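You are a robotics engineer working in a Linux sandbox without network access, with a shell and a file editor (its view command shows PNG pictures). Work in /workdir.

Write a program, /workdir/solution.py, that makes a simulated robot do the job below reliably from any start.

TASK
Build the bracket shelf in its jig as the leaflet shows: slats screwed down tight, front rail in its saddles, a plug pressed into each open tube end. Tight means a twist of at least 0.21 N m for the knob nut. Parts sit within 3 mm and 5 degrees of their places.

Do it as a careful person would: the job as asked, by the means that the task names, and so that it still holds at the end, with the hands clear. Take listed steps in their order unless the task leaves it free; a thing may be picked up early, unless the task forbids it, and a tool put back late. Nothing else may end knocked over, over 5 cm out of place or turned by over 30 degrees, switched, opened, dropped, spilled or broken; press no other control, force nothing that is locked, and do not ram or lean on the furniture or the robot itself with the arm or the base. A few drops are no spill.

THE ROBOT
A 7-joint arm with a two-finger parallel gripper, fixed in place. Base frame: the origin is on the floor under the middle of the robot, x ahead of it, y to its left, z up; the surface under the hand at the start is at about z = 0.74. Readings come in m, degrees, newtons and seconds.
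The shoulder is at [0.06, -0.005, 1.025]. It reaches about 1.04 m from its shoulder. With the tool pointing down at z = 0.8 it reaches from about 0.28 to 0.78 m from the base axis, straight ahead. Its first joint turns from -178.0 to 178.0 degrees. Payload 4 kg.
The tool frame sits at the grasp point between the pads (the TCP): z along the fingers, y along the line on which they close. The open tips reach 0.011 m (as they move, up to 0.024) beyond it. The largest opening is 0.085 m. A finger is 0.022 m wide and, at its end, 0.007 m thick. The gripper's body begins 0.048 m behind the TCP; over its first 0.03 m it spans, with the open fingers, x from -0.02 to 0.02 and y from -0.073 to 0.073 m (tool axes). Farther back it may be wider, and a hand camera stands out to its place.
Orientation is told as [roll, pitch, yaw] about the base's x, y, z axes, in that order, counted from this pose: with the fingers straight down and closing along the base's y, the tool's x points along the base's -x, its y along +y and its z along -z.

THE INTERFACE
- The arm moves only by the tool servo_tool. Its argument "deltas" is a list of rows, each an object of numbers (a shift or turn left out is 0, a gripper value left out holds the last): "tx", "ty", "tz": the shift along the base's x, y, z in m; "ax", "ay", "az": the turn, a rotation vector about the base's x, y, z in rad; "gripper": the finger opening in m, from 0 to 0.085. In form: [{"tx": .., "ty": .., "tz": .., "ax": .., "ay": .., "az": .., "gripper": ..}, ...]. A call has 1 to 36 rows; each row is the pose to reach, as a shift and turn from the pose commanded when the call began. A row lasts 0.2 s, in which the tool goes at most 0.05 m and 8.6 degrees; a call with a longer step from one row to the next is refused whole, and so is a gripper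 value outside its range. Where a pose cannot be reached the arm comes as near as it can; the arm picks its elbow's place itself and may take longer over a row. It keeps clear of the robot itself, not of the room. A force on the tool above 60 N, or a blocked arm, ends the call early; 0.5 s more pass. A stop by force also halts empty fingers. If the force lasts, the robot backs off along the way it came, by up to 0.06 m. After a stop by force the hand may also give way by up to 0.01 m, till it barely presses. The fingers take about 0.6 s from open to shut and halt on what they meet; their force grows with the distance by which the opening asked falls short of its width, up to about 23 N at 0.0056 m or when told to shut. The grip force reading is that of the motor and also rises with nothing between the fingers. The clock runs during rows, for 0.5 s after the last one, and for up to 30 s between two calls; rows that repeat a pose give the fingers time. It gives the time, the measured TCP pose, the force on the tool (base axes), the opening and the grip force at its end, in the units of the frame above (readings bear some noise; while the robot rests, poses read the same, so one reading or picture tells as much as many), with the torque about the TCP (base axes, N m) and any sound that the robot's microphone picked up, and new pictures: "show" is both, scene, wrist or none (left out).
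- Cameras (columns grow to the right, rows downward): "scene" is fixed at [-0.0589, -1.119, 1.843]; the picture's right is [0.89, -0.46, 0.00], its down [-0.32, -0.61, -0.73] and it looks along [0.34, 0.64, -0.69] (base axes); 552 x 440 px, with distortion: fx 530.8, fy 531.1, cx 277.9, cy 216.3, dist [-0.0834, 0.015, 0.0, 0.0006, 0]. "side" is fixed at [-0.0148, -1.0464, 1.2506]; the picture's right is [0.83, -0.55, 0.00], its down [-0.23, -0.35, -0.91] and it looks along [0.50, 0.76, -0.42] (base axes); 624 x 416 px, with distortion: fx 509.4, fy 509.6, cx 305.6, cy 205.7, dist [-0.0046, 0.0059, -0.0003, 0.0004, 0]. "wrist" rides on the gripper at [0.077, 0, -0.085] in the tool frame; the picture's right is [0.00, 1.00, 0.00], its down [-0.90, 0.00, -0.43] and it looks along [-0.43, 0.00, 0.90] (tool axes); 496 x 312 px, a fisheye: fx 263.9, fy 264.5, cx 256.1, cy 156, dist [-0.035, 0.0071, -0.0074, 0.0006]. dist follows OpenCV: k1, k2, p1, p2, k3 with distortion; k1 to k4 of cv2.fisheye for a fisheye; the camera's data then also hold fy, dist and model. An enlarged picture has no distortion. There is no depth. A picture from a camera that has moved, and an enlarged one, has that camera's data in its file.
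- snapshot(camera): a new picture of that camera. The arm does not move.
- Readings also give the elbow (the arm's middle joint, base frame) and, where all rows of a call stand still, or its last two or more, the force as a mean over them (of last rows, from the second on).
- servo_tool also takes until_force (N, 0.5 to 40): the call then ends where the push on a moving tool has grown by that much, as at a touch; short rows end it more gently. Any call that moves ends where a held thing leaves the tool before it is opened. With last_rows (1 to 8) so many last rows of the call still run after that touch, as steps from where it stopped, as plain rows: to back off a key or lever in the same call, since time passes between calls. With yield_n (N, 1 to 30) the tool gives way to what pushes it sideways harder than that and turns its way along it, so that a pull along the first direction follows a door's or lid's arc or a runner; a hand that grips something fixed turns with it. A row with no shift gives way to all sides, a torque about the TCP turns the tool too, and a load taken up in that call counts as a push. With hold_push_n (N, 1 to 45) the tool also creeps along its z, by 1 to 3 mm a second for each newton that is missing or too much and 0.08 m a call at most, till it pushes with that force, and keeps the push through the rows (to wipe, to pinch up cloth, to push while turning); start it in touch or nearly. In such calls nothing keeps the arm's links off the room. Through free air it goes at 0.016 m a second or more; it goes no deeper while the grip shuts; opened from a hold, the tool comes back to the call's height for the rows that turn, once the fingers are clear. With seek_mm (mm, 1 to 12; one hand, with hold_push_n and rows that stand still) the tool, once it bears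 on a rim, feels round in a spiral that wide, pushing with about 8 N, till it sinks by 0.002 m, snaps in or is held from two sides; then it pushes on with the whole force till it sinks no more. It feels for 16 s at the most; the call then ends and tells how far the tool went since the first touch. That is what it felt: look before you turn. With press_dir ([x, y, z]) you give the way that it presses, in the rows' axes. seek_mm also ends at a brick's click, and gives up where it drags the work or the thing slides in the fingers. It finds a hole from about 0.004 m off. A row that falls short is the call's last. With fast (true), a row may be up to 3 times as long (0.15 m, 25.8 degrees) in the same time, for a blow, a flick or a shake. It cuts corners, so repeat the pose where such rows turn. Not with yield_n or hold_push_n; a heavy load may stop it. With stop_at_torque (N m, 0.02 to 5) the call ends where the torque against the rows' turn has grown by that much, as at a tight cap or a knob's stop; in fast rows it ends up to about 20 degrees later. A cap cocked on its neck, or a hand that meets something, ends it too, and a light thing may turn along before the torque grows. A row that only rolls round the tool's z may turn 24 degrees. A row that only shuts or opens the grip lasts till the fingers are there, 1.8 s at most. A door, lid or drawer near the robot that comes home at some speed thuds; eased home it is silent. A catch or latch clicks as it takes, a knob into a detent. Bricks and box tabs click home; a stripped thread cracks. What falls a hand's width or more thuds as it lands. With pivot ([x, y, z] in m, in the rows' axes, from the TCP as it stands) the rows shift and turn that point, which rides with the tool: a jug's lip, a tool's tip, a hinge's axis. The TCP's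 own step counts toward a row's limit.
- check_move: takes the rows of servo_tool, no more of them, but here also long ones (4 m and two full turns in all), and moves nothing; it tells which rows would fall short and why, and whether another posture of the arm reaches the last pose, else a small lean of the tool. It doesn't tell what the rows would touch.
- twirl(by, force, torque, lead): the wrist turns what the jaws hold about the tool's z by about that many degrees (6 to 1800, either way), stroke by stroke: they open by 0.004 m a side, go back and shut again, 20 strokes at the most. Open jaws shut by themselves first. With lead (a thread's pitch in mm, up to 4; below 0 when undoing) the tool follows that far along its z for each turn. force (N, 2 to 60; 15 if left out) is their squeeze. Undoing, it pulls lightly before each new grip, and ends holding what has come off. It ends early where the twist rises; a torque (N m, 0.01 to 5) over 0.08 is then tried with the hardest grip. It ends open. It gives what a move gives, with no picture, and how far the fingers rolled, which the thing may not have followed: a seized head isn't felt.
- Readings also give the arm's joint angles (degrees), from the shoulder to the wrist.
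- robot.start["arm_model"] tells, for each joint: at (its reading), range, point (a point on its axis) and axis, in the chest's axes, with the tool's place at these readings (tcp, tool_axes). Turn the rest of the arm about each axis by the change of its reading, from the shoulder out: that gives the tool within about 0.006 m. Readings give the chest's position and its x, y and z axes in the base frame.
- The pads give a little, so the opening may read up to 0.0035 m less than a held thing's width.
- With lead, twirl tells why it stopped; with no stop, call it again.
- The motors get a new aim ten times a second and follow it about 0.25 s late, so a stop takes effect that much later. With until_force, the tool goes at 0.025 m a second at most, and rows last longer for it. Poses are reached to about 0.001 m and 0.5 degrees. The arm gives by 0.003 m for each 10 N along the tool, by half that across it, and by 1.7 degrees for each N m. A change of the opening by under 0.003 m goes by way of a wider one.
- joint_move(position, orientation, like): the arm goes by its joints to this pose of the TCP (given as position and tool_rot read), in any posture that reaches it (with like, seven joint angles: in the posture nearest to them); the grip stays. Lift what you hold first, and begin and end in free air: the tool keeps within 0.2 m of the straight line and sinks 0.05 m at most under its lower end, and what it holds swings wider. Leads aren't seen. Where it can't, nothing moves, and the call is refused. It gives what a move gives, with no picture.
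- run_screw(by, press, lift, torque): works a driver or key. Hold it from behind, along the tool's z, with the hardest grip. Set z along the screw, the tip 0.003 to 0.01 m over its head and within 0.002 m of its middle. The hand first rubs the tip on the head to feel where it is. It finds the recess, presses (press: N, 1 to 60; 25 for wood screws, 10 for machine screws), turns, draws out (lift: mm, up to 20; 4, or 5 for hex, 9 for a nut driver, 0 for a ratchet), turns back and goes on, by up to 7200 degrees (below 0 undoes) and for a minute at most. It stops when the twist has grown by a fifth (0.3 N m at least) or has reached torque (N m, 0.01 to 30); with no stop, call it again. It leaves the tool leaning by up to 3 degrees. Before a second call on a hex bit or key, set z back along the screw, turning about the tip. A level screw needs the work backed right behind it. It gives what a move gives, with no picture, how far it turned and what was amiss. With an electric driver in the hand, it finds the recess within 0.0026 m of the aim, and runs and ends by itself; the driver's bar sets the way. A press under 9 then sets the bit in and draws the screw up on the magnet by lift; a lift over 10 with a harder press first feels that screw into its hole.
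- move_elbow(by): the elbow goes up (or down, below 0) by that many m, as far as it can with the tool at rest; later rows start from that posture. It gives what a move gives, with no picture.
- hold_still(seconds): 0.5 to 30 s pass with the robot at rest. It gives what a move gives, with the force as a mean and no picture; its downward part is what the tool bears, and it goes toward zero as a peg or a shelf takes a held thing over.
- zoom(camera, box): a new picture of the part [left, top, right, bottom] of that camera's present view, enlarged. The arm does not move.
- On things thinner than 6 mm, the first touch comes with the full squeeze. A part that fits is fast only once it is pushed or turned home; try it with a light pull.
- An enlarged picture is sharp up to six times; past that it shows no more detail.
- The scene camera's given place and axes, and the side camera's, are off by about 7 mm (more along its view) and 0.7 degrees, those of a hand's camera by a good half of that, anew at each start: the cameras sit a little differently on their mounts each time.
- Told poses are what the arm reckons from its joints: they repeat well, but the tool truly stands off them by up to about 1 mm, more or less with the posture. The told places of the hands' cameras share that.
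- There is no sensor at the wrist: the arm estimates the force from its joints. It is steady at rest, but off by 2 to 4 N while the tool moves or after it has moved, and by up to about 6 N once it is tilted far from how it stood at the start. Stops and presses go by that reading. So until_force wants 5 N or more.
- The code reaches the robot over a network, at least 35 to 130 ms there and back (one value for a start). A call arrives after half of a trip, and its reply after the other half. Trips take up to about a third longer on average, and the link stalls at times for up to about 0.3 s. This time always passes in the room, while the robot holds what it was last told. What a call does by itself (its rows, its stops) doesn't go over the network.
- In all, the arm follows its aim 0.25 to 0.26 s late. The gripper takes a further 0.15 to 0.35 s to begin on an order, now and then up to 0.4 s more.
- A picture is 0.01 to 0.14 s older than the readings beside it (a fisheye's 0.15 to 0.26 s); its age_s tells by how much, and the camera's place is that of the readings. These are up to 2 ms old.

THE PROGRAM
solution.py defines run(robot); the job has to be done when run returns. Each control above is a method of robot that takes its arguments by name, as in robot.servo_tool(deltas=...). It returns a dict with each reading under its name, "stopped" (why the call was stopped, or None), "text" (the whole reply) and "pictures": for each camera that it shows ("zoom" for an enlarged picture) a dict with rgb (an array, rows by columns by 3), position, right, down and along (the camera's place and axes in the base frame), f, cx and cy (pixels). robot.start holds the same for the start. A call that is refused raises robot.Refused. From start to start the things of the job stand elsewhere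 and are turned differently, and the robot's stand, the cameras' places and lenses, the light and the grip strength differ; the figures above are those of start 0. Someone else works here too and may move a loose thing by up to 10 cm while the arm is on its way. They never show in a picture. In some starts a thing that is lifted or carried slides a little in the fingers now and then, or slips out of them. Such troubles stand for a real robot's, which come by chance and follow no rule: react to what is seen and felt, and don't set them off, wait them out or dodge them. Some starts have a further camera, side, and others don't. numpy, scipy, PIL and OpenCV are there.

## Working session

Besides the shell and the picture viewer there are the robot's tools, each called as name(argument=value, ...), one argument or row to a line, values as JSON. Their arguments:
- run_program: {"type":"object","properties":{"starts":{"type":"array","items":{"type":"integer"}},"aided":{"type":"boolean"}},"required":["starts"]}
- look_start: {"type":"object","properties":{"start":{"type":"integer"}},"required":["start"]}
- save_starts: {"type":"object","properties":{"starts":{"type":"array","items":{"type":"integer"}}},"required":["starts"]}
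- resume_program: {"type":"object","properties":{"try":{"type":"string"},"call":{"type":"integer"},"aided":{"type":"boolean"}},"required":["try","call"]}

Start 0 reads:
t: 0.0
position: [0.4253, -0.1762, 1.075]
tool_rot: [0.0, -0.2, 0.0]
ft_force: [0.0, 0.0, 0.0]
ft_torque: [0.0, 0.0, 0.0]
gripper_width: 0.0851
grip_force: 0.0
joint angles: [3.2, 14.3, 38.3, 87.3, -8.9, 81.4, -144.4]
elbow: [0.168, -0.001, 1.4319]
chest position: [-0.0001, 0.0002, 1.0248]
chest axes: [[1.0, 0.0004, 0.0], [-0.0004, 1.0, 0.0], [0.0, 0.0, 1.0]]
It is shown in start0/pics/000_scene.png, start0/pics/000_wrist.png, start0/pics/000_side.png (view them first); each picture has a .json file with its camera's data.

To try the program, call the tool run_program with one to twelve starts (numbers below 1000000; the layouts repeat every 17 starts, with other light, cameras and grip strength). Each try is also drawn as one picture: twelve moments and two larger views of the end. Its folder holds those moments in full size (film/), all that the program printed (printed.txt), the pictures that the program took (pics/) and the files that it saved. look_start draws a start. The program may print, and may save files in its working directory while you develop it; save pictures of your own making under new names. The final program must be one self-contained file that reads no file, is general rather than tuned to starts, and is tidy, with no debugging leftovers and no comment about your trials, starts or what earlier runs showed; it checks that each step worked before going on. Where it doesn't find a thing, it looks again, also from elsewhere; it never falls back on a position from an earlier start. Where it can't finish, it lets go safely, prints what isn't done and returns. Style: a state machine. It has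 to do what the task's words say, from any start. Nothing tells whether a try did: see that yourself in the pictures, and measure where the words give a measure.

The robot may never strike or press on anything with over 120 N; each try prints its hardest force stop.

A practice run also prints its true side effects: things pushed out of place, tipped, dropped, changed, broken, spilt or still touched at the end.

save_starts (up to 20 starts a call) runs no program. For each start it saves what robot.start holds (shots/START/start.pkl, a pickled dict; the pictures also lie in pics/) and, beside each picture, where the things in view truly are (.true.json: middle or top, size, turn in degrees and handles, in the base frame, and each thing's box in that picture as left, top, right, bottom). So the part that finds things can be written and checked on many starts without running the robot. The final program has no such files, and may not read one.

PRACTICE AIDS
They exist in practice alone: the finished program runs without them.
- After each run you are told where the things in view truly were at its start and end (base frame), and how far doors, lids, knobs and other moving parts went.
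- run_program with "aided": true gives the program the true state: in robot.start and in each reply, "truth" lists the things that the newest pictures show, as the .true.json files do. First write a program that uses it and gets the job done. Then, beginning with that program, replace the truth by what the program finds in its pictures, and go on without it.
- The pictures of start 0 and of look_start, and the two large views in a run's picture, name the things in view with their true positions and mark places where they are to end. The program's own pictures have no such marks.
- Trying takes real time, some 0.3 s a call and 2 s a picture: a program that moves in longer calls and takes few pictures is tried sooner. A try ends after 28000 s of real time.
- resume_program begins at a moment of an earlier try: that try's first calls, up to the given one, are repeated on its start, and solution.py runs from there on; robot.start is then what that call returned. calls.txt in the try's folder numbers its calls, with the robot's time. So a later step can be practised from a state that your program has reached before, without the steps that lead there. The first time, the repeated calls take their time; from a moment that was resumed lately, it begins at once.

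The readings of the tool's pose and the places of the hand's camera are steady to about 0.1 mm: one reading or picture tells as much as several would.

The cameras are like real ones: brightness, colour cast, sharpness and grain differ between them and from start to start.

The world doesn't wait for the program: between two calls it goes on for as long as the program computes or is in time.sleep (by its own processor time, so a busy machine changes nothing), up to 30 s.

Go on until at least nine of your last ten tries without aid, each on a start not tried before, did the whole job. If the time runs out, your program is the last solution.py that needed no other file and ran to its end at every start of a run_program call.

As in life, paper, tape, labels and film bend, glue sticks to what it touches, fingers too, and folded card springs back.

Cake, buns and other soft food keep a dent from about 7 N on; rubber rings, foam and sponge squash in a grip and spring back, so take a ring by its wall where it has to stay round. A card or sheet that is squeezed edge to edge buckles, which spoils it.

```bash
cd /workdir; ls -laR . | head -50; cat start0/pics/*.json; nproc; free -g; python3 -c "import cv2, scipy, numpy; print(cv2.__version__, scipy.__version__, numpy.__version__)"; python3 --version; pip list 2>/dev/null
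```

```text
.:
total 16
drwxr-xr-x  4 agent agent 4096 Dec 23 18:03 .
drwxr-xr-x 22 root  root  4096 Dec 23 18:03 ..
drwxr-xr-x  2 agent agent 4096 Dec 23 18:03 pics
drwxr-xr-x  3 agent agent 4096 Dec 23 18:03 start0

./pics:
total 8
drwxr-xr-x 2 agent agent 4096 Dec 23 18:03 .
drwxr-xr-x 4 agent agent 4096 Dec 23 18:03 ..

./start0:
total 12
drwxr-xr-x 3 agent agent 4096 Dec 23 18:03 .
drwxr-xr-x 4 agent agent 4096 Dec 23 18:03 ..
drwxr-xr-x 2 agent agent 4096 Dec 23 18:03 pics

./start0/pics:
total 1000
drwxr-xr-x 2 agent agent   4096 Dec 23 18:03 .
drwxr-xr-x 3 agent agent   4096 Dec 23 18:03 ..
-rw-r--r-- 1 agent agent    271 Jan  1  1970 000_scene.json
-rw-r--r-- 1 agent agent 344784 Jan  1  1970 000_scene.png
-rw-r--r-- 1 agent agent    279 Jan  1  1970 000_side.json
-rw-r--r-- 1 agent agent 394152 Jan  1  1970 000_side.png
-rw-r--r-- 1 agent agent    273 Jan  1  1970 000_wrist.json
-rw-r--r-- 1 agent agent 254630 Jan  1  1970 000_wrist.png
{"position": [-0.0589, -1.119, 1.843], "right": [0.886, -0.4636, 0.0], "down": [-0.3183, -0.6083, -0.7271], "along": [0.3371, 0.6442, -0.6866], "f": 530.8, "cx": 277.9, "cy": 216.3, "fy": 531.1, "dist": [-0.0834, 0.015, 0.0, 0.0006, 0], "model": "radial", "age_s": 0.031}{"position": [-0.0148, -1.0464, 1.2506], "right": [0.8343, -0.5513, 0.0], "down": [-0.2324, -0.3518, -0.9068], "along": [0.4999, 0.7565, -0.4216], "f": 509.4, "cx": 305.6, "cy": 205.7, "fy": 509.6, "dist": [-0.0046, 0.0059, -0.0003, 0.0004, 0], "model": "radial", "age_s": 0.022}{"position": [0.3477, -0.1771, 1.1597], "right": [0.0001, 1.0, -0.0013], "down": [0.9016, 0.0005, 0.4326], "along": [0.4326, -0.0011, -0.9016], "f": 263.9, "cx": 256.1, "cy": 156.0, "fy": 264.5, "dist": [-0.035, 0.0071, -0.0074, 0.0006], "model": "fisheye", "age_s": 0.211}2
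               total        used        free      shared  buff/cache   available
Mem:               3           0           3           0           0           3
Swap:              0           0           0
4.12.0 1.16.1 2.3.5
Python 3.13.15
```

View /workdir/start0/pics/000_scene.png

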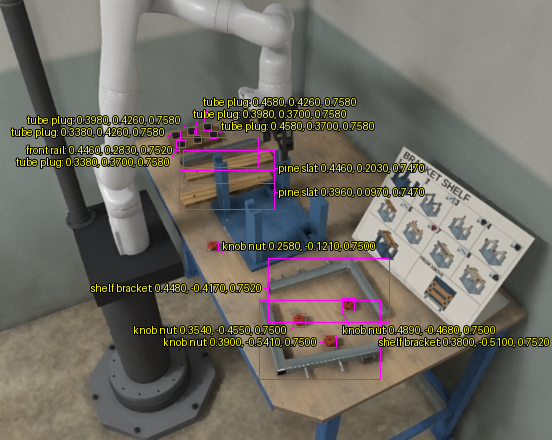

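View /workdir/start0/pics/000_wrist.png

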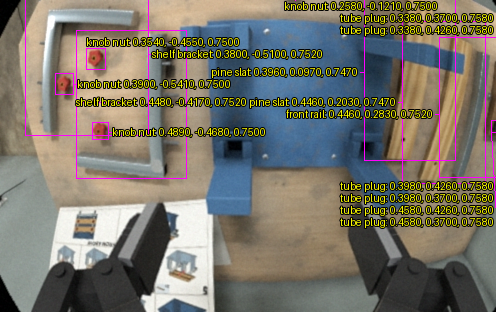

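View /workdir/start0/pics/000_side.png

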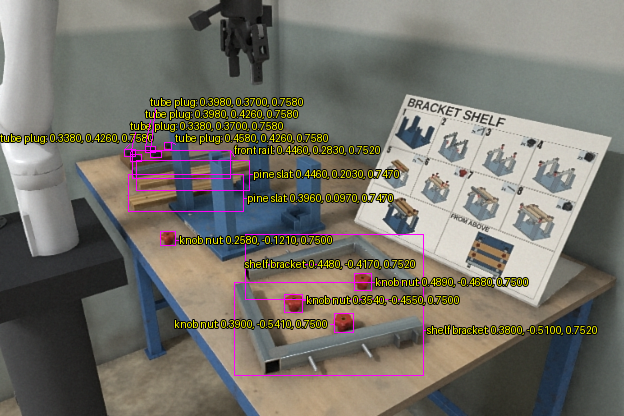

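```bash
cd /workdir; cat > solution.py <<'EOF'
import numpy as np, pickle
from PIL import Image
def run(robot):
    s=robot.start
    for k,v in s.items():
        if k!='pictures': print(k, repr(v)[:3000])
    print(dir(robot))
    for name,cam,box in [('l1','side',[350,85,624,315]),('l2','side',[385,100,489,170]),('l3','side',[470,110,574,180]),('l4','side',[520,135,624,205]),('l5','side',[370,150,474,220]),('l6','side',[460,170,564,240]),('l7','side',[360,180,464,250]),('l8','side',[440,210,544,280]),
       ('j1','side',[160,120,340,270]),('j2','scene',[200,140,340,280]),('b1','scene',[245,245,400,390]),('b2','side',[220,230,440,385]),('p1','scene',[160,110,290,215]),('p2','side',[110,130,260,220])]:
        r=robot.zoom(camera=cam,box=box)
        p=r['pictures']['zoom']
        print(name,{k:(v if k!='rgb' else v.shape) for k,v in p.items()})
        Image.fromarray(p['rgb']).save(name+'.png')
EOF
```

```text
(no output)
```

run_program(
  starts=[0],
  aided=true,
)

```text
start 0: the program ran to its end; ended at 3 s after 14 calls; force stops 0; side effects: none; picture: runs/001_start0/film.png
truly, at the start (base frame, m): shelf bracket middle [0.448, -0.417, 0.752], turned 170.0 degrees; shelf bracket middle [0.38, -0.51, 0.752], turned 159.0 degrees; pine slat middle [0.396, 0.097, 0.747], turned -2.0 degrees; pine slat middle [0.446, 0.203, 0.747], turned -5.0 degrees; front rail middle [0.446, 0.283, 0.752], turned -1.0 degrees; knob nut middle [0.258, -0.121, 0.75], turned 43.0 degrees; knob nut middle [0.489, -0.468, 0.75], turned -84.0 degrees; knob nut middle [0.354, -0.455, 0.75], turned -56.0 degrees; knob nut middle [0.39, -0.541, 0.75], turned -108.0 degrees; tube plug middle [0.338, 0.426, 0.758], turned -90.0 degrees; tube plug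 middle [0.338, 0.37, 0.758], turned -90.0 degrees; tube plug middle [0.398, 0.426, 0.758], turned -90.0 degrees; tube plug middle [0.398, 0.37, 0.758], turned -90.0 degrees; tube plug middle [0.458, 0.426, 0.758], turned -90.0 degrees; tube plug middle [0.458, 0.37, 0.758], turned -90.0 degrees
truly, at the end (base frame, m): shelf bracket middle [0.448, -0.417, 0.752], turned 170.0 degrees; shelf bracket middle [0.38, -0.51, 0.752], turned 159.0 degrees; pine slat middle [0.396, 0.097, 0.747], turned -2.0 degrees; pine slat middle [0.446, 0.203, 0.747], turned -5.0 degrees; front rail middle [0.446, 0.283, 0.752], turned -1.0 degrees; knob nut middle [0.258, -0.121, 0.75], turned 43.0 degrees; knob nut middle [0.489, -0.468, 0.75], turned -84.0 degrees; knob nut middle [0.354, -0.455, 0.75], turned -56.0 degrees; knob nut middle [0.39, -0.541, 0.75], turned -108.0 degrees; tube plug middle [0.338, 0.426, 0.758], turned -90.0 degrees; tube plug middle [0.338, 0.37, 0.758], turned -90.0 degrees; tube plug middle [0.398, 0.426, 0.758], turned -90.0 degrees; tube plug middle [0.398, 0.37, 0.758], turned -90.0 degrees; tube plug middle [0.458, 0.426, 0.758], turned -90.0 degrees; tube plug middle [0.458, 0.37, 0.758], turned -90.0 degrees
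.9068]), 'along': array([ 0.4999,  0.7565, -0.4216]), 'f': 3012.7, 'cx': -376.4, 'cy': 329.2, 'age_s': 0.039, 'rgb': (414, 624, 3)}
l6 {'position': array([-0.0148, -1.0464,  1.2506]), 'right': array([ 0.8343, -0.5513,  0.    ]), 'down': array([-0.2324, -0.3518, -0.9068]), 'along': array([ 0.4999,  0.7565, -0.4216]), 'f': 3012.7, 'cx': -909.1, 'cy': 210.7, 'age_s': 0.03, 'rgb': (414, 624, 3)}
l7 {'position': array([-0.0148, -1.0464,  1.2506]), 'right': array([ 0.8343, -0.5513,  0.    ]), 'down': array([-0.2324, -0.3518, -0.9068]), 'along': array([ 0.4999,  0.7565, -0.4216]), 'f': 3012.7, 'cx': -317.4, 'cy': 151.9, 'age_s': 0.031, 'rgb': (414, 624, 3)}
l8 {'position': array([-0.0148, -1.0464,  1.2506]), 'right': array([ 0.8343, -0.5513,  0.    ]), 'down': array([-0.2324, -0.3518, -0.9068]), 'along': array([ 0.4999,  0.7565, -0.4216]), 'f': 3009.2, 'cx': -789.3, 'cy': -25.3, 'age_s': 0.032, 'rgb': (414, 624, 3)}
j1 {'position': array([-0.0148, -1.0464,  1.2506]), 'right': array([ 0.8343, -0.5513,  0.    ]), 'down': array([-0.2324, -0.3518, -0.9068]), 'along': array([ 0.4999,  0.7565, -0.4216]), 'f': 1405.8, 'cx': 465.4, 'cy': 236.3, 'age_s': 0.033, 'rgb': (414, 624, 3)}
j2 {'position': array([-0.0589, -1.119 ,  1.843 ]), 'right': array([ 0.886 , -0.4636,  0.    ]), 'down': array([-0.3183, -0.6083, -0.7271]), 'along': array([ 0.3371,  0.6442, -0.6866]), 'f': 1674.8, 'cx': 301.1, 'cy': 241.3, 'age_s': 0.03, 'rgb': (443, 552, 3)}
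b1 {'position': array([-0.0589, -1.119 ,  1.843 ]), 'right': array([ 0.886 , -0.4636,  0.    ]), 'down': array([-0.3183, -0.6083, -0.7271]), 'along': array([ 0.3371,  0.6442, -0.6866]), 'f': 1596.9, 'cx': 140.0, 'cy': -86.5, 'age_s': 0.041, 'rgb': (443, 552, 3)}
b2 {'position': array([-0.0148, -1.0464,  1.2506]), 'right': array([ 0.8343, -0.5513,  0.    ]), 'down': array([-0.2324, -0.3518, -0.9068]), 'along': array([ 0.4999,  0.7565, -0.4216]), 'f': 1359.6, 'cx': 246.9, 'cy': -65.0, 'age_s': 0.032, 'rgb': (414, 624, 3)}
p1 {'position': array([-0.0589, -1.119 ,  1.843 ]), 'right': array([ 0.886 , -0.4636,  0.    ]), 'down': array([-0.3183, -0.6083, -0.7271]), 'along': array([ 0.3371,  0.6442, -0.6866]), 'f': 2221.4, 'cx': 499.1, 'cy': 448.1, 'age_s': 0.016, 'rgb': (443, 552, 3)}
p2 {'position': array([-0.0148, -1.0464,  1.2506]), 'right': array([ 0.8343, -0.5513,  0.    ]), 'down': array([-0.2324, -0.3518, -0.9068]), 'along': array([ 0.4999,  0.7565, -0.4216]), 'f': 2115.9, 'cx': 813.2, 'cy': 334.4, 'age_s': 0.041, 'rgb': (414, 624, 3)}
```

save_starts(
  starts=[0,1,2,3,4,5,6,7,8,9,10,11,12,13,14,15,16],
)

```text
shots/0: start.pkl, pics/000_scene.true.json, pics/000_wrist.true.json, pics/000_side.true.json
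shots/1: start.pkl, pics/000_scene.true.json, pics/000_wrist.true.json, pics/000_side.true.json
shots/2: start.pkl, pics/000_scene.true.json, pics/000_wrist.true.json, pics/000_side.true.json
shots/3: start.pkl, pics/000_scene.true.json, pics/000_wrist.true.json, pics/000_side.true.json
shots/4: start.pkl, pics/000_scene.true.json, pics/000_wrist.true.json, pics/000_side.true.json
shots/5: start.pkl, pics/000_scene.true.json, pics/000_wrist.true.json, pics/000_side.true.json
shots/6: start.pkl, pics/000_scene.true.json, pics/000_wrist.true.json, pics/000_side.true.json
shots/7: start.pkl, pics/000_scene.true.json, pics/000_wrist.true.json, pics/000_side.true.json
shots/8: start.pkl, pics/000_scene.true.json, pics/000_wrist.true.json, pics/000_side.true.json
shots/9: start.pkl, pics/000_scene.true.json, pics/000_wrist.true.json, pics/000_side.true.json
shots/10: start.pkl, pics/000_scene.true.json, pics/000_wrist.true.json, pics/000_side.true.json
shots/11: start.pkl, pics/000_scene.true.json, pics/000_wrist.true.json, pics/000_side.true.json
shots/12: start.pkl, pics/000_scene.true.json, pics/000_wrist.true.json, pics/000_side.true.json
shots/13: start.pkl, pics/000_scene.true.json, pics/000_wrist.true.json, pics/000_side.true.json
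shots/14: start.pkl, pics/000_scene.true.json, pics/000_wrist.true.json, pics/000_side.true.json
shots/15: start.pkl, pics/000_scene.true.json, pics/000_wrist.true.json, pics/000_side.true.json
shots/16: start.pkl, pics/000_scene.true.json, pics/000_wrist.true.json, pics/000_side.true.json
```

```bash
cd /workdir; ls -R runs/001_start0 | head -80; cat runs/001_start0/printed.txt | head -40; cat shots/0/pics/000_scene.true.json; ls shots/*/pics | head -30
```

```text
runs/001_start0:
b1.png
b2.png
calls.txt
film
film.png
j1.png
j2.png
l1.png
l2.png
l3.png
l4.png
l5.png
l6.png
l7.png
l8.png
p1.png
p2.png
pics
printed.txt
solution.py

runs/001_start0/film:
00_0s.png
01_0s.png
02_0s.png
03_0s.png
04_0s.png
05_0s.png
06_3s.png
07_3s.png
08_3s.png
09_3s.png
10_3s.png
11_3s.png

runs/001_start0/pics:
000_scene.json
000_scene.png
000_side.json
000_side.png
000_wrist.json
000_wrist.png
001_zoom.json
001_zoom.png
002_zoom.json
002_zoom.png
003_zoom.json
003_zoom.png
004_zoom.json
004_zoom.png
005_zoom.json
005_zoom.png
006_zoom.json
006_zoom.png
007_zoom.json
007_zoom.png
008_zoom.json
008_zoom.png
009_zoom.json
009_zoom.png
010_zoom.json
010_zoom.png
011_zoom.json
011_zoom.png
012_zoom.json
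012_zoom.png
013_zoom.json
013_zoom.png
014_zoom.json
014_zoom.png
stopped None
text 't: 0.0\nposition: [0.4253, -0.1762, 1.075]\ntool_rot: [0.0, -0.2, 0.0]\nft_force: [0.0, 0.0, 0.0]\nft_torque: [0.0, 0.0, 0.0]\ngripper_width: 0.0851\ngrip_force: 0.0\njoint angles: [3.2, 14.3, 38.3, 87.3, -8.9, 81.4, -144.4]\nelbow: [0.168, -0.001, 1.4319]\nchest position: [-0.0001, 0.0002, 1.0248]\nchest axes: [[1.0, 0.0004, 0.0], [-0.0004, 1.0, 0.0], [0.0, 0.0, 1.0]]'
t 0.0
position [0.4253, -0.1762, 1.075]
tool_rot [0.0, -0.2, 0.0]
ft_force [0.0, 0.0, 0.0]
ft_torque [0.0, 0.0, 0.0]
gripper_width 0.0851
grip_force 0.0
joint angles [3.2, 14.3, 38.3, 87.3, -8.9, 81.4, -144.4]
elbow [0.168, -0.001, 1.4319]
chest position [-0.0001, 0.0002, 1.0248]
chest axes [[1.0, 0.0004, 0.0], [-0.0004, 1.0, 0.0], [0.0, 0.0, 1.0]]
truth [{'name': 'shelf bracket', 'centre': [0.448, -0.417, 0.752], 'size': [0.025, 0.25, 0.228], 'yaw': 170.0, 'tilt': 90, 'foot_top_z': [0.74, 0.765]}, {'name': 'shelf bracket', 'centre': [0.38, -0.51, 0.752], 'size': [0.025, 0.25, 0.228], 'yaw': 159.0, 'tilt': 90, 'foot_top_z': [0.74, 0.765]}, {'name': 'pine slat', 'centre': [0.396, 0.097, 0.747], 'size': [0.3, 0.055, 0.015], 'yaw': -2.0, 'tilt': 0, 'foot_top_z': [0.74, 0.755]}, {'name': 'pine slat', 'centre': [0.446, 0.203, 0.747], 'size': [0.3, 0.055, 0.015], 'yaw': -5.0, 'tilt': 0, 'foot_top_z': [0.74, 0.755]}, {'name': 'front rail', 'centre': [0.446, 0.283, 0.752], 'size': [0.278, 0.025, 0.025], 'yaw': -1.0, 'tilt': 0, 'foot_top_z': [0.74, 0.765]}, {'name': 'knob nut', 'centre': [0.258, -0.121, 0.75], 'size': [0.03, 0.029, 0.021], 'yaw': 43.0, 'tilt': 0, 'foot_top_z': [0.74, 0.761]}, {'name': 'knob nut', 'centre': [0.489, -0.468, 0.75], 'size': [0.03, 0.029, 0.021], 'yaw': -84.0, 'tilt': 0, 'foot_top_z': [0.74, 0.761]},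 {'name': 'knob nut', 'centre': [0.354, -0.455, 0.75], 'size': [0.03, 0.029, 0.021], 'yaw': -56.0, 'tilt': 0, 'foot_top_z': [0.74, 0.761]}, {'name': 'knob nut', 'centre': [0.39, -0.541, 0.75], 'size': [0.03, 0.029, 0.021], 'yaw': -108.0, 'tilt': 0, 'foot_top_z': [0.74, 0.761]}, {'name': 'tube plug', 'centre': [0.338, 0.426, 0.758], 'size': [0.025, 0.025, 0.025], 'yaw': -90.0, 'tilt': 0, 'foot_top_z': [0.746, 0.771]}, {'name': 'tube plug', 'centre': [0.338, 0.37, 0.758], 'size': [0.025, 0.025, 0.025], 'yaw': -90.0, 'tilt': 0, 'foot_top_z': [0.746, 0.771]}, {'name': 'tube plug', 'centre': [0.398, 0.426, 0.758], 'size': [0.025, 0.025, 0.025], 'yaw': -90.0, 'tilt': 0, 'foot_top_z': [0.746, 0.771]}, {'name': 'tube plug', 'centre': [0.398, 0.37, 0.758], 'size': [0.025, 0.025, 0.025], 'yaw': -90.0, 'tilt': 0, 'foot_top_z': [0.746, 0.771]}, {'name': 'tube plug', 'centre': [0.458, 0.426, 0.758], 'size': [0.025, 0.025, 0.025], 'yaw': -90.0, 'tilt': 0, 'foot_top_z': [0.746, 0.771]}, {'name': 'tube plug', 'centre': [0.458, 0.37, 0.758], 'size': [0.025, 0.025, 0.025], 'yaw': -90.0, 'tilt': 0, 'foot_top_z': [0.746, 0.771]}]
arm_model {'at': [3.16, 14.27, 38.3, 87.25, -8.95, 81.4, -144.42], 'range': [[-175.0, 175.0], [-126.0, 126.0], [-175.0, 175.0], [2.0, 145.0], [-175.0, 175.0], [-117.0, 117.0], [-175.0, 175.0]], 'point': [[0.06, 0.0, -0.1284], [0.0603, -0.0054, 0.0], [0.1124, -0.0089, 0.2039], [0.1677, -0.0008, 0.4068], [0.339, -0.1156, 0.3752], [0.4243, -0.1764, 0.3597], [0.4249, -0.1764, 0.1922]], 'axis': [[0.0, 0.0, 1.0], [-0.0551, 0.9985, 0.0], [-0.2461, -0.0136, -0.9692], [0.5565, 0.8167, -0.1527], [-0.8045, 0.5756, 0.1468], [0.582, 0.8132, 0.0011], [-0.0029, 0.0007, 1.0]], 'slides': [False, False, False, False, False, False, False], 'tcp': [0.4253, -0.1765, 0.0502], 'tool_axes':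 [[-1.0, 0.0002, -0.0029], [0.0002, 1.0, -0.0007], [0.0029, -0.0007, -1.0]]}
['Refused', '__class__', '__delattr__', '__dict__', '__dir__', '__doc__', '__eq__', '__firstlineno__', '__format__', '__ge__', '__getattr__', '__getattribute__', '__getstate__', '__gt__', '__hash__', '__init__', '__init_subclass__', '__le__', '__lt__', '__module__', '__ne__', '__new__', '__reduce__', '__reduce_ex__', '__repr__', '__setattr__', '__sizeof__', '__static_attributes__', '__str__', '__subclasshook__', '__weakref__', '_answer', '_n', 'start']
l1 {'position': array([-0.0148, -1.0464,  1.2506]), 'right': array([ 0.8343, -0.5513,  0.    ]), 'down': array([-0.2324, -0.3518, -0.9068]), 'along': array([ 0.4999,  0.7565, -0.4216]), 'f': 916.4, 'cx': 44.7, 'cy': 216.9, 'age_s': 0.039, 'rgb': (414, 624, 3)}
l2 {'position': array([-0.0148, -1.0464,  1.2506]), 'right': array([ 0.8343, -0.5513,  0.    ]), 'down': array([-0.2324, -0.3518, -0.9068]), 'along': array([ 0.4999,  0.7565, -0.4216]), 'f': 3012.7, 'cx': -465.3, 'cy': 624.6, 'age_s': 0.03, 'rgb': (414, 624, 3)}
l3 {'position': array([-0.0148, -1.0464,  1.2506]), 'right': array([ 0.8343, -0.5513,  0.    ]), 'down': array([-0.2324, -0.3518, -0.9068]), 'along': array([ 0.4999,  0.7565, -0.4216]), 'f': 3009.2, 'cx': -966.6, 'cy': 565.2, 'age_s': 0.041, 'rgb': (414, 624, 3)}
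l4 {'position': array([-0.0148, -1.0464,  1.2506]), 'right': array([ 0.8343, -0.5513,  0.    ]), 'down': array([-0.2324, -0.3518, -0.9068]), 'along': array([ 0.4999,  0.7565, -0.4216]), 'f': 3012.7, 'cx': -1263.9, 'cy': 417.7, 'age_s': 0.028, 'rgb': (414, 624, 3)}
l5 {'position': array([-0.0148, -1.0464,  1.2506]), 'right': array([ 0.8343, -0.5513,  0.    ]), 'down': array([-0.2324, -0.3518, -0.9068]), 'along': array([ 0.4999,  0.7565, -0.4216]), 'f': 3012.7, 'cx': -376.4, 'cy': 329.2, 'age_s': 0.039, 'rgb': (414, 624, 3)}
l6 {'position': array([-0.0148, -1.0464,  1.2506]), 'right': array([ 0.8343, -0.5513,  0.    ]), 'down': array([-0.2324, -0.3518, -0.9068]), 'along': array([ 0.4999,  0.7565, -0.4216]), 'f': 3012.7, 'cx': -909.1, 'cy': 210.7, 'age_s': 0.03, 'rgb': (414, 624, 3)}
l7 {'position': array([-0.0148, -1.0464,  1.2506]), 'right': array([ 0.8343, -0.5513,  0.    ]), 'down': array([-0.2324, -0.3518, -0.9068]), 'along': array([ 0.4999,  0.7565, -0.4216]), 'f': 3012.7, 'cx': -317.4, 'cy': 151.9, 'age_s': 0.031, 'rgb': (414, 624, 3)}
l8 {'position': array([-0.0148, -1.0464,  1.2506]), 'right': array([ 0.8343, -0.5513,  0.    ]), 'down': array([-0.2324, -0.3518, -0.9068]), 'along': array([ 0.4999,  0.7565, -0.4216]), 'f': 3009.2, 'cx': -789.3, 'cy': -25.3, 'age_s': 0.032, 'rgb': (414, 624, 3)}
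j1 {'position': array([-0.0148, -1.0464,  1.2506]), 'right': array([ 0.8343, -0.5513,  0.    ]), 'down': array([-0.2324, -0.3518, -0.9068]), 'along': array([ 0.4999,  0.7565, -0.4216]), 'f': 1405.8, 'cx': 465.4, 'cy': 236.3, 'age_s': 0.033, 'rgb': (414, 624, 3)}
j2 {'position': array([-0.0589, -1.119 ,  1.843 ]), 'right': array([ 0.886 , -0.4636,  0.    ]), 'down': array([-0.3183, -0.6083, -0.7271]), 'along': array([ 0.3371,  0.6442, -0.6866]), 'f': 1674.8, 'cx': 301.1, 'cy': 241.3, 'age_s': 0.03, 'rgb': (443, 552, 3)}
b1 {'position': array([-0.0589, -1.119 ,  1.843 ]), 'right': array([ 0.886 , -0.4636,  0.    ]), 'down': array([-0.3183, -0.6083, -0.7271]), 'along': array([ 0.3371,  0.6442, -0.6866]), 'f': 1596.9, 'cx': 140.0, 'cy': -86.5, 'age_s': 0.041, 'rgb': (443, 552, 3)}
b2 {'position': array([-0.0148, -1.0464,  1.2506]), 'right': array([ 0.8343, -0.5513,  0.    ]), 'down': array([-0.2324, -0.3518, -0.9068]), 'along': array([ 0.4999,  0.7565, -0.4216]), 'f': 1359.6, 'cx': 246.9, 'cy': -65.0, 'age_s': 0.032, 'rgb': (414, 624, 3)}
p1 {'position': array([-0.0589, -1.119 ,  1.843 ]), 'right': array([ 0.886 , -0.4636,  0.    ]), 'down': array([-0.3183, -0.6083, -0.7271]), 'along': array([ 0.3371,  0.6442, -0.6866]), 'f': 2221.4, 'cx': 499.1, 'cy': 448.1, 'age_s': 0.016, 'rgb': (443, 552, 3)}
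p2 {'position': array([-0.0148, -1.0464,  1.2506]), 'right': array([ 0.8343, -0.5513,  0.    ]), 'down': array([-0.2324, -0.3518, -0.9068]), 'along': array([ 0.4999,  0.7565, -0.4216]), 'f': 2115.9, 'cx': 813.2, 'cy': 334.4, 'age_s': 0.041, 'rgb': (414, 624, 3)}
{"time_s": 0.0, "things": [{"name": "shelf bracket", "centre": [0.448, -0.417, 0.752], "size": [0.025, 0.25, 0.228], "yaw": 170.0, "tilt": 90, "foot_top_z": [0.74, 0.765], "box": [268, 258, 389, 322]}, {"name": "shelf bracket", "centre": [0.38, -0.51, 0.752], "size": [0.025, 0.25, 0.228], "yaw": 159.0, "tilt": 90, "foot_top_z": [0.74, 0.765], "box": [259, 300, 380, 379]}, {"name": "pine slat", "centre": [0.396, 0.097, 0.747], "size": [0.3, 0.055, 0.015], "yaw": -2.0, "tilt": 0, "foot_top_z": [0.74, 0.755], "box": [179, 170, 274, 209]}, {"name": "pine slat", "centre": [0.446, 0.203, 0.747], "size": [0.3, 0.055, 0.015], "yaw": -5.0, "tilt": 0, "foot_top_z": [0.74, 0.755], "box": [183, 150, 274, 183]}, {"name": "front rail", "centre": [0.446, 0.283, 0.752], "size": [0.278, 0.025, 0.025], "yaw": -1.0, "tilt": 0, "foot_top_z": [0.74, 0.765], "box": [179, 137, 258, 167]}, {"name": "knob nut", "centre": [0.258, -0.121, 0.75], "size": [0.03, 0.029, 0.021], "yaw": 43.0, "tilt": 0, "foot_top_z": [0.74, 0.761], "box": [207, 241, 218, 251]}, {"name": "knob nut", "centre": [0.489, -0.468, 0.75], "size": [0.03, 0.029, 0.021], "yaw": -84.0, "tilt": 0, "foot_top_z": [0.74, 0.761], "box": [342, 298, 354, 311]}, {"name": "knob nut", "centre": [0.354, -0.455, 0.75], "size": [0.03, 0.029, 0.021], "yaw": -56.0, "tilt": 0, "foot_top_z": [0.74, 0.761], "box": [293, 313, 305, 327]}, {"name": "knob nut", "centre": [0.39, -0.541, 0.75], "size": [0.03, 0.029, 0.021], "yaw": -108.0, "tilt": 0, "foot_top_z": [0.74, 0.761], "box": [323, 335,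 336, 347]}, {"name": "tube plug", "centre": [0.338, 0.426, 0.758], "size": [0.025, 0.025, 0.025], "yaw": -90.0, "tilt": 0, "foot_top_z": [0.746, 0.771], "box": [171, 131, 180, 139]}, {"name": "tube plug", "centre": [0.338, 0.37, 0.758], "size": [0.025, 0.025, 0.025], "yaw": -90.0, "tilt": 0, "foot_top_z": [0.746, 0.771], "box": [176, 140, 185, 147]}, {"name": "tube plug", "centre": [0.398, 0.426, 0.758], "size": [0.025, 0.025, 0.025], "yaw": -90.0, "tilt": 0, "foot_top_z": [0.746, 0.771], "box": [187, 127, 196, 135]}, {"name": "tube plug", "centre": [0.398, 0.37, 0.758], "size": [0.025, 0.025, 0.025], "yaw": -90.0, "tilt": 0, "foot_top_z": [0.746, 0.771], "box": [193, 135, 201, 143]}, {"name": "tube plug", "centre": [0.458, 0.426, 0.758], "size": [0.025, 0.025, 0.025], "yaw": -90.0, "tilt": 0, "foot_top_z": [0.746, 0.771], "box": [203, 123, 211, 130]}, {"name": "tube plug", "centre": [0.458, 0.37, 0.758], "size": [0.025, 0.025, 0.025], "yaw": -90.0, "tilt": 0, "foot_top_z": [0.746, 0.771], "box": [209, 131, 217, 138]}]}shots/0/pics:
000_scene.json
000_scene.png
000_scene.true.json
000_side.json
000_side.png
000_side.true.json
000_wrist.json
000_wrist.png
000_wrist.true.json

shots/1/pics:
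000_scene.json
000_scene.png
000_scene.true.json
000_side.json
000_side.png
000_side.true.json
000_wrist.json
000_wrist.png
000_wrist.true.json

shots/10/pics:
000_scene.json
000_scene.png
000_scene.true.json
000_side.json
000_side.png
000_side.true.json
000_wrist.json
```

View /workdir/runs/001_start0/l1.png

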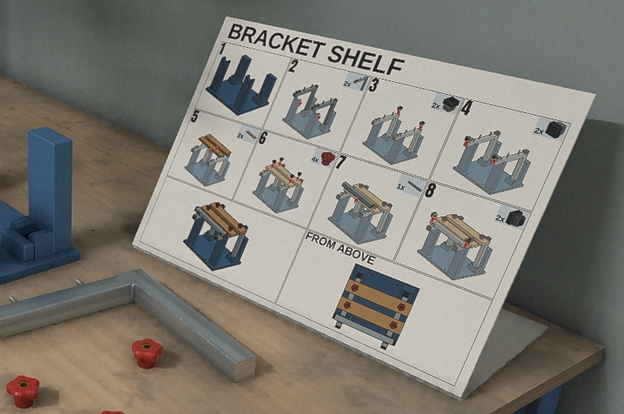

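View /workdir/runs/001_start0/j1.png

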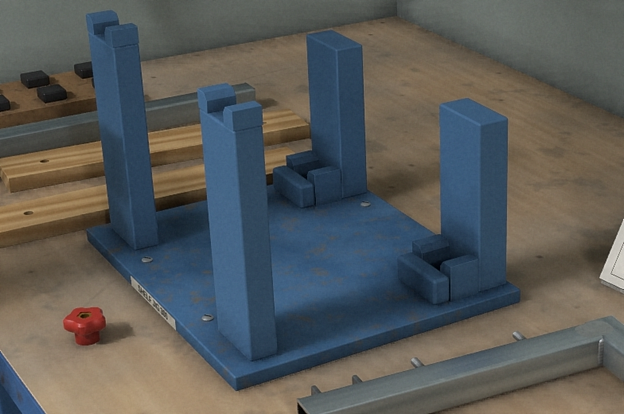

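View /workdir/runs/001_start0/b2.png

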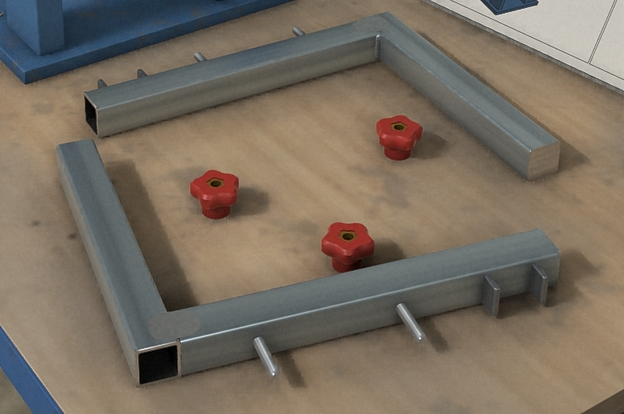

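View /workdir/runs/001_start0/film.png

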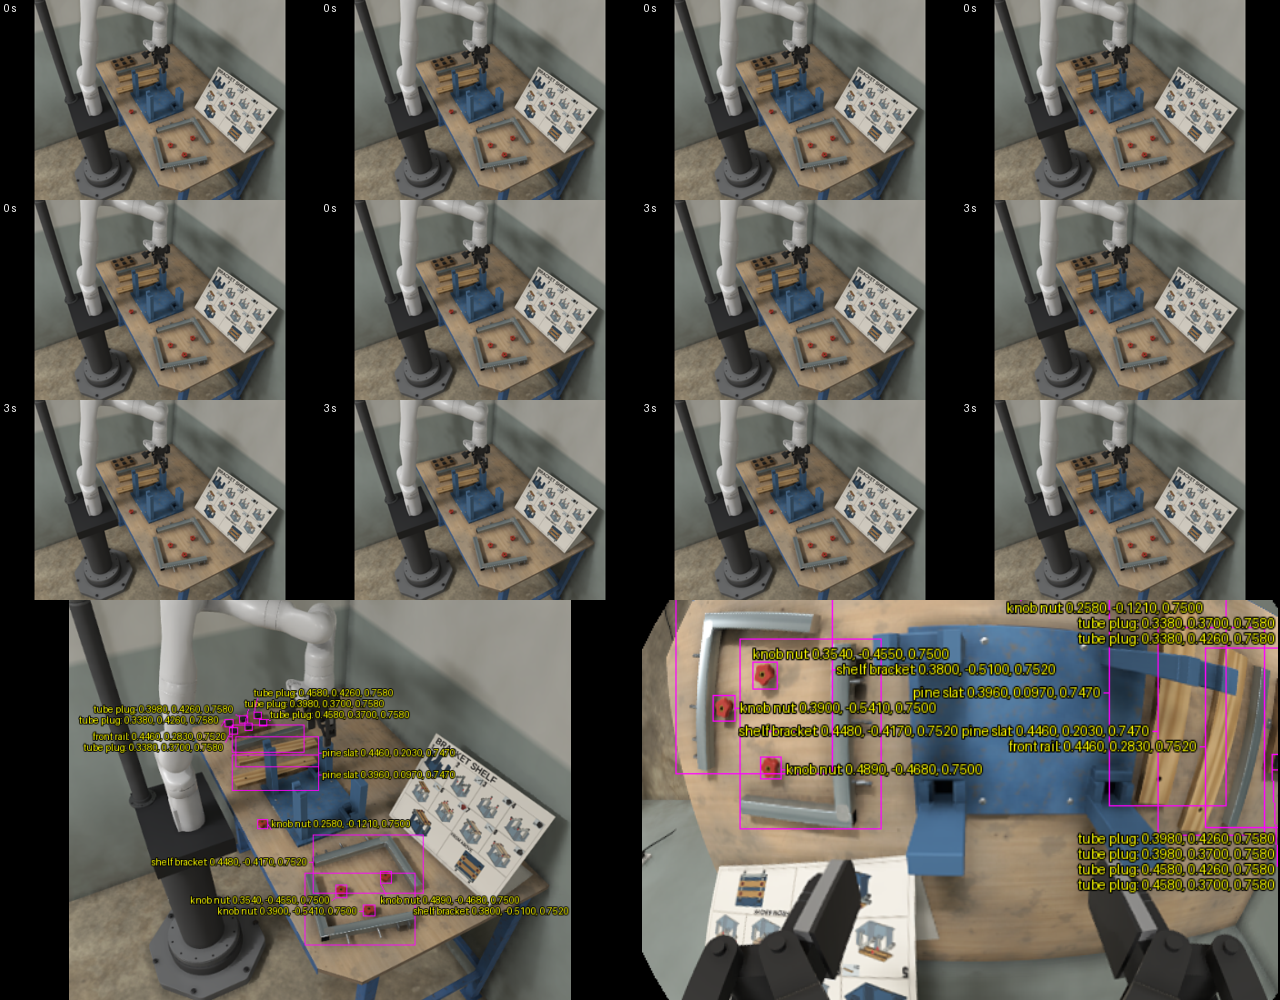

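```bash
cd /workdir/runs/001_start0; python3 -c "
from PIL import Image
ims=[Image.open(f'l{i}.png') for i in range(2,9)]
W=Image.new('RGB',(624*2,414*2))
for i,im in enumerate(ims[:4]): W.paste(im,((i%2)*624,(i//2)*414))
W.save('/workdir/pics/leafA.png')
W=Image.new('RGB',(624*2,414*2))
for i,im in enumerate(ims[4:]+[Image.open('p2.png')]): W.paste(im,((i%2)*624,(i//2)*414))
W.save('/workdir/pics/leafB.png')
import glob
W=Image.new('RGB',(552*3,440*2))
import os
"
cd /workdir; python3 -c "
from PIL import Image
import pickle
for k in range(3):
    W=Image.new('RGB',(552*3,440*2))
    for j in range(6):
        i=k*6+j
        if i>16: break
        s=pickle.load(open(f'shots/{i}/start.pkl','rb'))
        W.paste(Image.fromarray(s['pictures']['scene']['rgb']),((j%3)*552,(j//3)*440))
        print(i,s['position'],s['tool_rot'],s['joint angles'],list(s['pictures']),s['pictures']['scene']['position'], s['chest position'], s['pictures']['wrist']['rgb'].shape, s['pictures']['wrist']['f'])
    W.save(f'pics/scenes{k}.png')
"
```

```text
0 [0.4253, -0.1762, 1.075] [0.0, -0.2, 0.0] [3.2, 14.3, 38.3, 87.3, -8.9, 81.4, -144.4] ['scene', 'wrist', 'side'] [-0.0589 -1.119   1.843 ] [-0.0001, 0.0002, 1.0248] (312, 496, 3) 263.9
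1 [0.4428, -0.1231, 1.1218] [0.0, 0.1, 0.1] [7.3, 12.8, 33.4, 79.7, -6.9, 89.7, -154.5] ['scene', 'wrist', 'side'] [-0.4382 -0.6758  1.5806] [0.0, -0.0001, 1.0248] (312, 496, 3) 263.9
2 [0.1792, -0.4287, 1.075] [-0.1, 0.0, 0.0] [-58.7, 18.8, 23.0, 79.5, -7.2, 83.1, -98.6] ['scene', 'wrist', 'side'] [-0.6113 -0.6003  1.5337] [0.0001, -0.0001, 1.0249] (312, 496, 3) 263.9
3 [0.37, 0.0698, 1.1427] [0.0, -0.1, 0.0] [121.5, -29.9, 69.0, 89.9, 28.4, 100.3, 130.2] ['scene', 'wrist', 'side'] [-0.6222 -0.97    1.6593] [-0.0, 0.0001, 1.0247] (312, 496, 3) 263.9
4 [0.1396, -0.4378, 1.0767] [0.0, 0.0, 0.0] [-64.7, 18.7, 21.9, 79.1, -6.9, 83.5, -93.6] ['scene', 'wrist', 'side'] [-0.5426 -0.4759  1.5338] [0.0001, 0.0001, 1.0249] (312, 496, 3) 263.9
5 [0.3547, 0.2923, 1.1499] [0.0, 0.0, 0.0] [44.3, 14.0, -0.4, 71.1, 0.1, 94.9, 135.3] ['scene', 'wrist', 'side'] [ 0.1078 -0.5363  1.8463] [0.0, -0.0, 1.0248] (312, 496, 3) 263.9
6 [0.237, 0.2919, 1.1403] [-0.1, 0.0, 0.1] [58.6, 3.7, 0.0, 85.3, 0.1, 91.0, 121.5] ['scene', 'wrist', 'side'] [-0.1517 -1.1295  1.7239] [-0.0, 0.0001, 1.025] (312, 496, 3) 263.9
7 [0.1532, -0.3433, 1.1651] [0.0, -0.1, -0.1] [-49.0, 5.7, 30.1, 79.2, -2.9, 95.8, -101.4] ['scene', 'wrist', 'side'] [-0.4925 -0.5708  1.6571] [-0.0, -0.0, 1.0249] (312, 496, 3) 263.9
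8 [0.4416, -0.1276, 1.0793] [0.0, 0.0, 0.0] [6.2, 13.2, 32.2, 86.9, -7.0, 81.9, -153.7] ['scene', 'wrist', 'side'] [-0.8971 -0.7387  1.7076] [0.0, 0.0001, 1.0249] (312, 496, 3) 263.9
9 [0.2032, -0.3168, 1.175] [0.0, 0.0, 0.0] [-48.1, 4.6, 20.0, 78.2, -1.6, 97.5, -112.1] ['scene', 'wrist', 'side'] [-0.6687 -0.5489  1.2376] [0.0, -0.0002, 1.0248] (312, 496, 3) 263.9
10 [0.4516, -0.0857, 1.1067] [0.0, -0.1, 0.0] [13.2, 12.6, 33.5, 82.7, -7.0, 86.7, -160.0] ['scene', 'wrist', 'side'] [-0.5939 -0.6327  1.9515] [0.0, -0.0, 1.0246] (312, 496, 3) 263.9
11 [0.4494, -0.0971, 1.1231] [0.0, 0.0, 0.1] [10.6, 12.5, 32.6, 79.7, -6.7, 89.7, -158.5] ['scene', 'wrist', 'side'] [-0.0935 -0.8499  1.2856] [-0.0, 0.0001, 1.0248] (312, 496, 3) 263.9
12 [0.215, -0.309, 1.1562] [0.0, 0.0, 0.0] [-62.8, 4.3, 0.8, 81.8, -0.1, 93.9, -116.4] ['scene', 'wrist', 'side'] [-0.4224 -0.8762  1.5442] [0.0, -0.0, 1.0248] (312, 496, 3) 263.9
13 [0.3988, -0.176, 1.1514] [0.0, -0.1, 0.0] [-15.4, 9.1, 15.3, 77.3, -2.4, 93.8, -149.7] ['scene', 'wrist', 'side'] [-0.5304 -0.3959  1.4899] [-0.0, -0.0001, 1.0246] (312, 496, 3) 263.9
14 [0.3518, -0.2947, 1.103] [0.2, -0.1, -0.1] [-35.0, 13.9, 14.2, 80.2, -3.6, 86.4, -131.0] ['scene', 'wrist', 'side'] [-0.9404 -0.4688  1.7123] [0.0001, -0.0001, 1.0249] (312, 496, 3) 263.9
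15 [0.4554, 0.0659, 1.0857] [0.0, 0.0, 0.0] [-34.5, 23.3, -65.4, 83.9, 21.1, 86.2, 149.5] ['scene', 'wrist', 'side'] [ 0.1338 -0.667   1.7018] [-0.0001, 0.0002, 1.0249] (312, 496, 3) 263.9
16 [0.39, -0.1682, 1.1129] [0.0, 0.0, 0.0] [6.9, 8.3, 40.7, 86.9, -5.4, 86.8, -146.2] ['scene', 'wrist', 'side'] [-0.3135 -0.7587  1.6483] [0.0, -0.0, 1.0248] (312, 496, 3) 263.9
```

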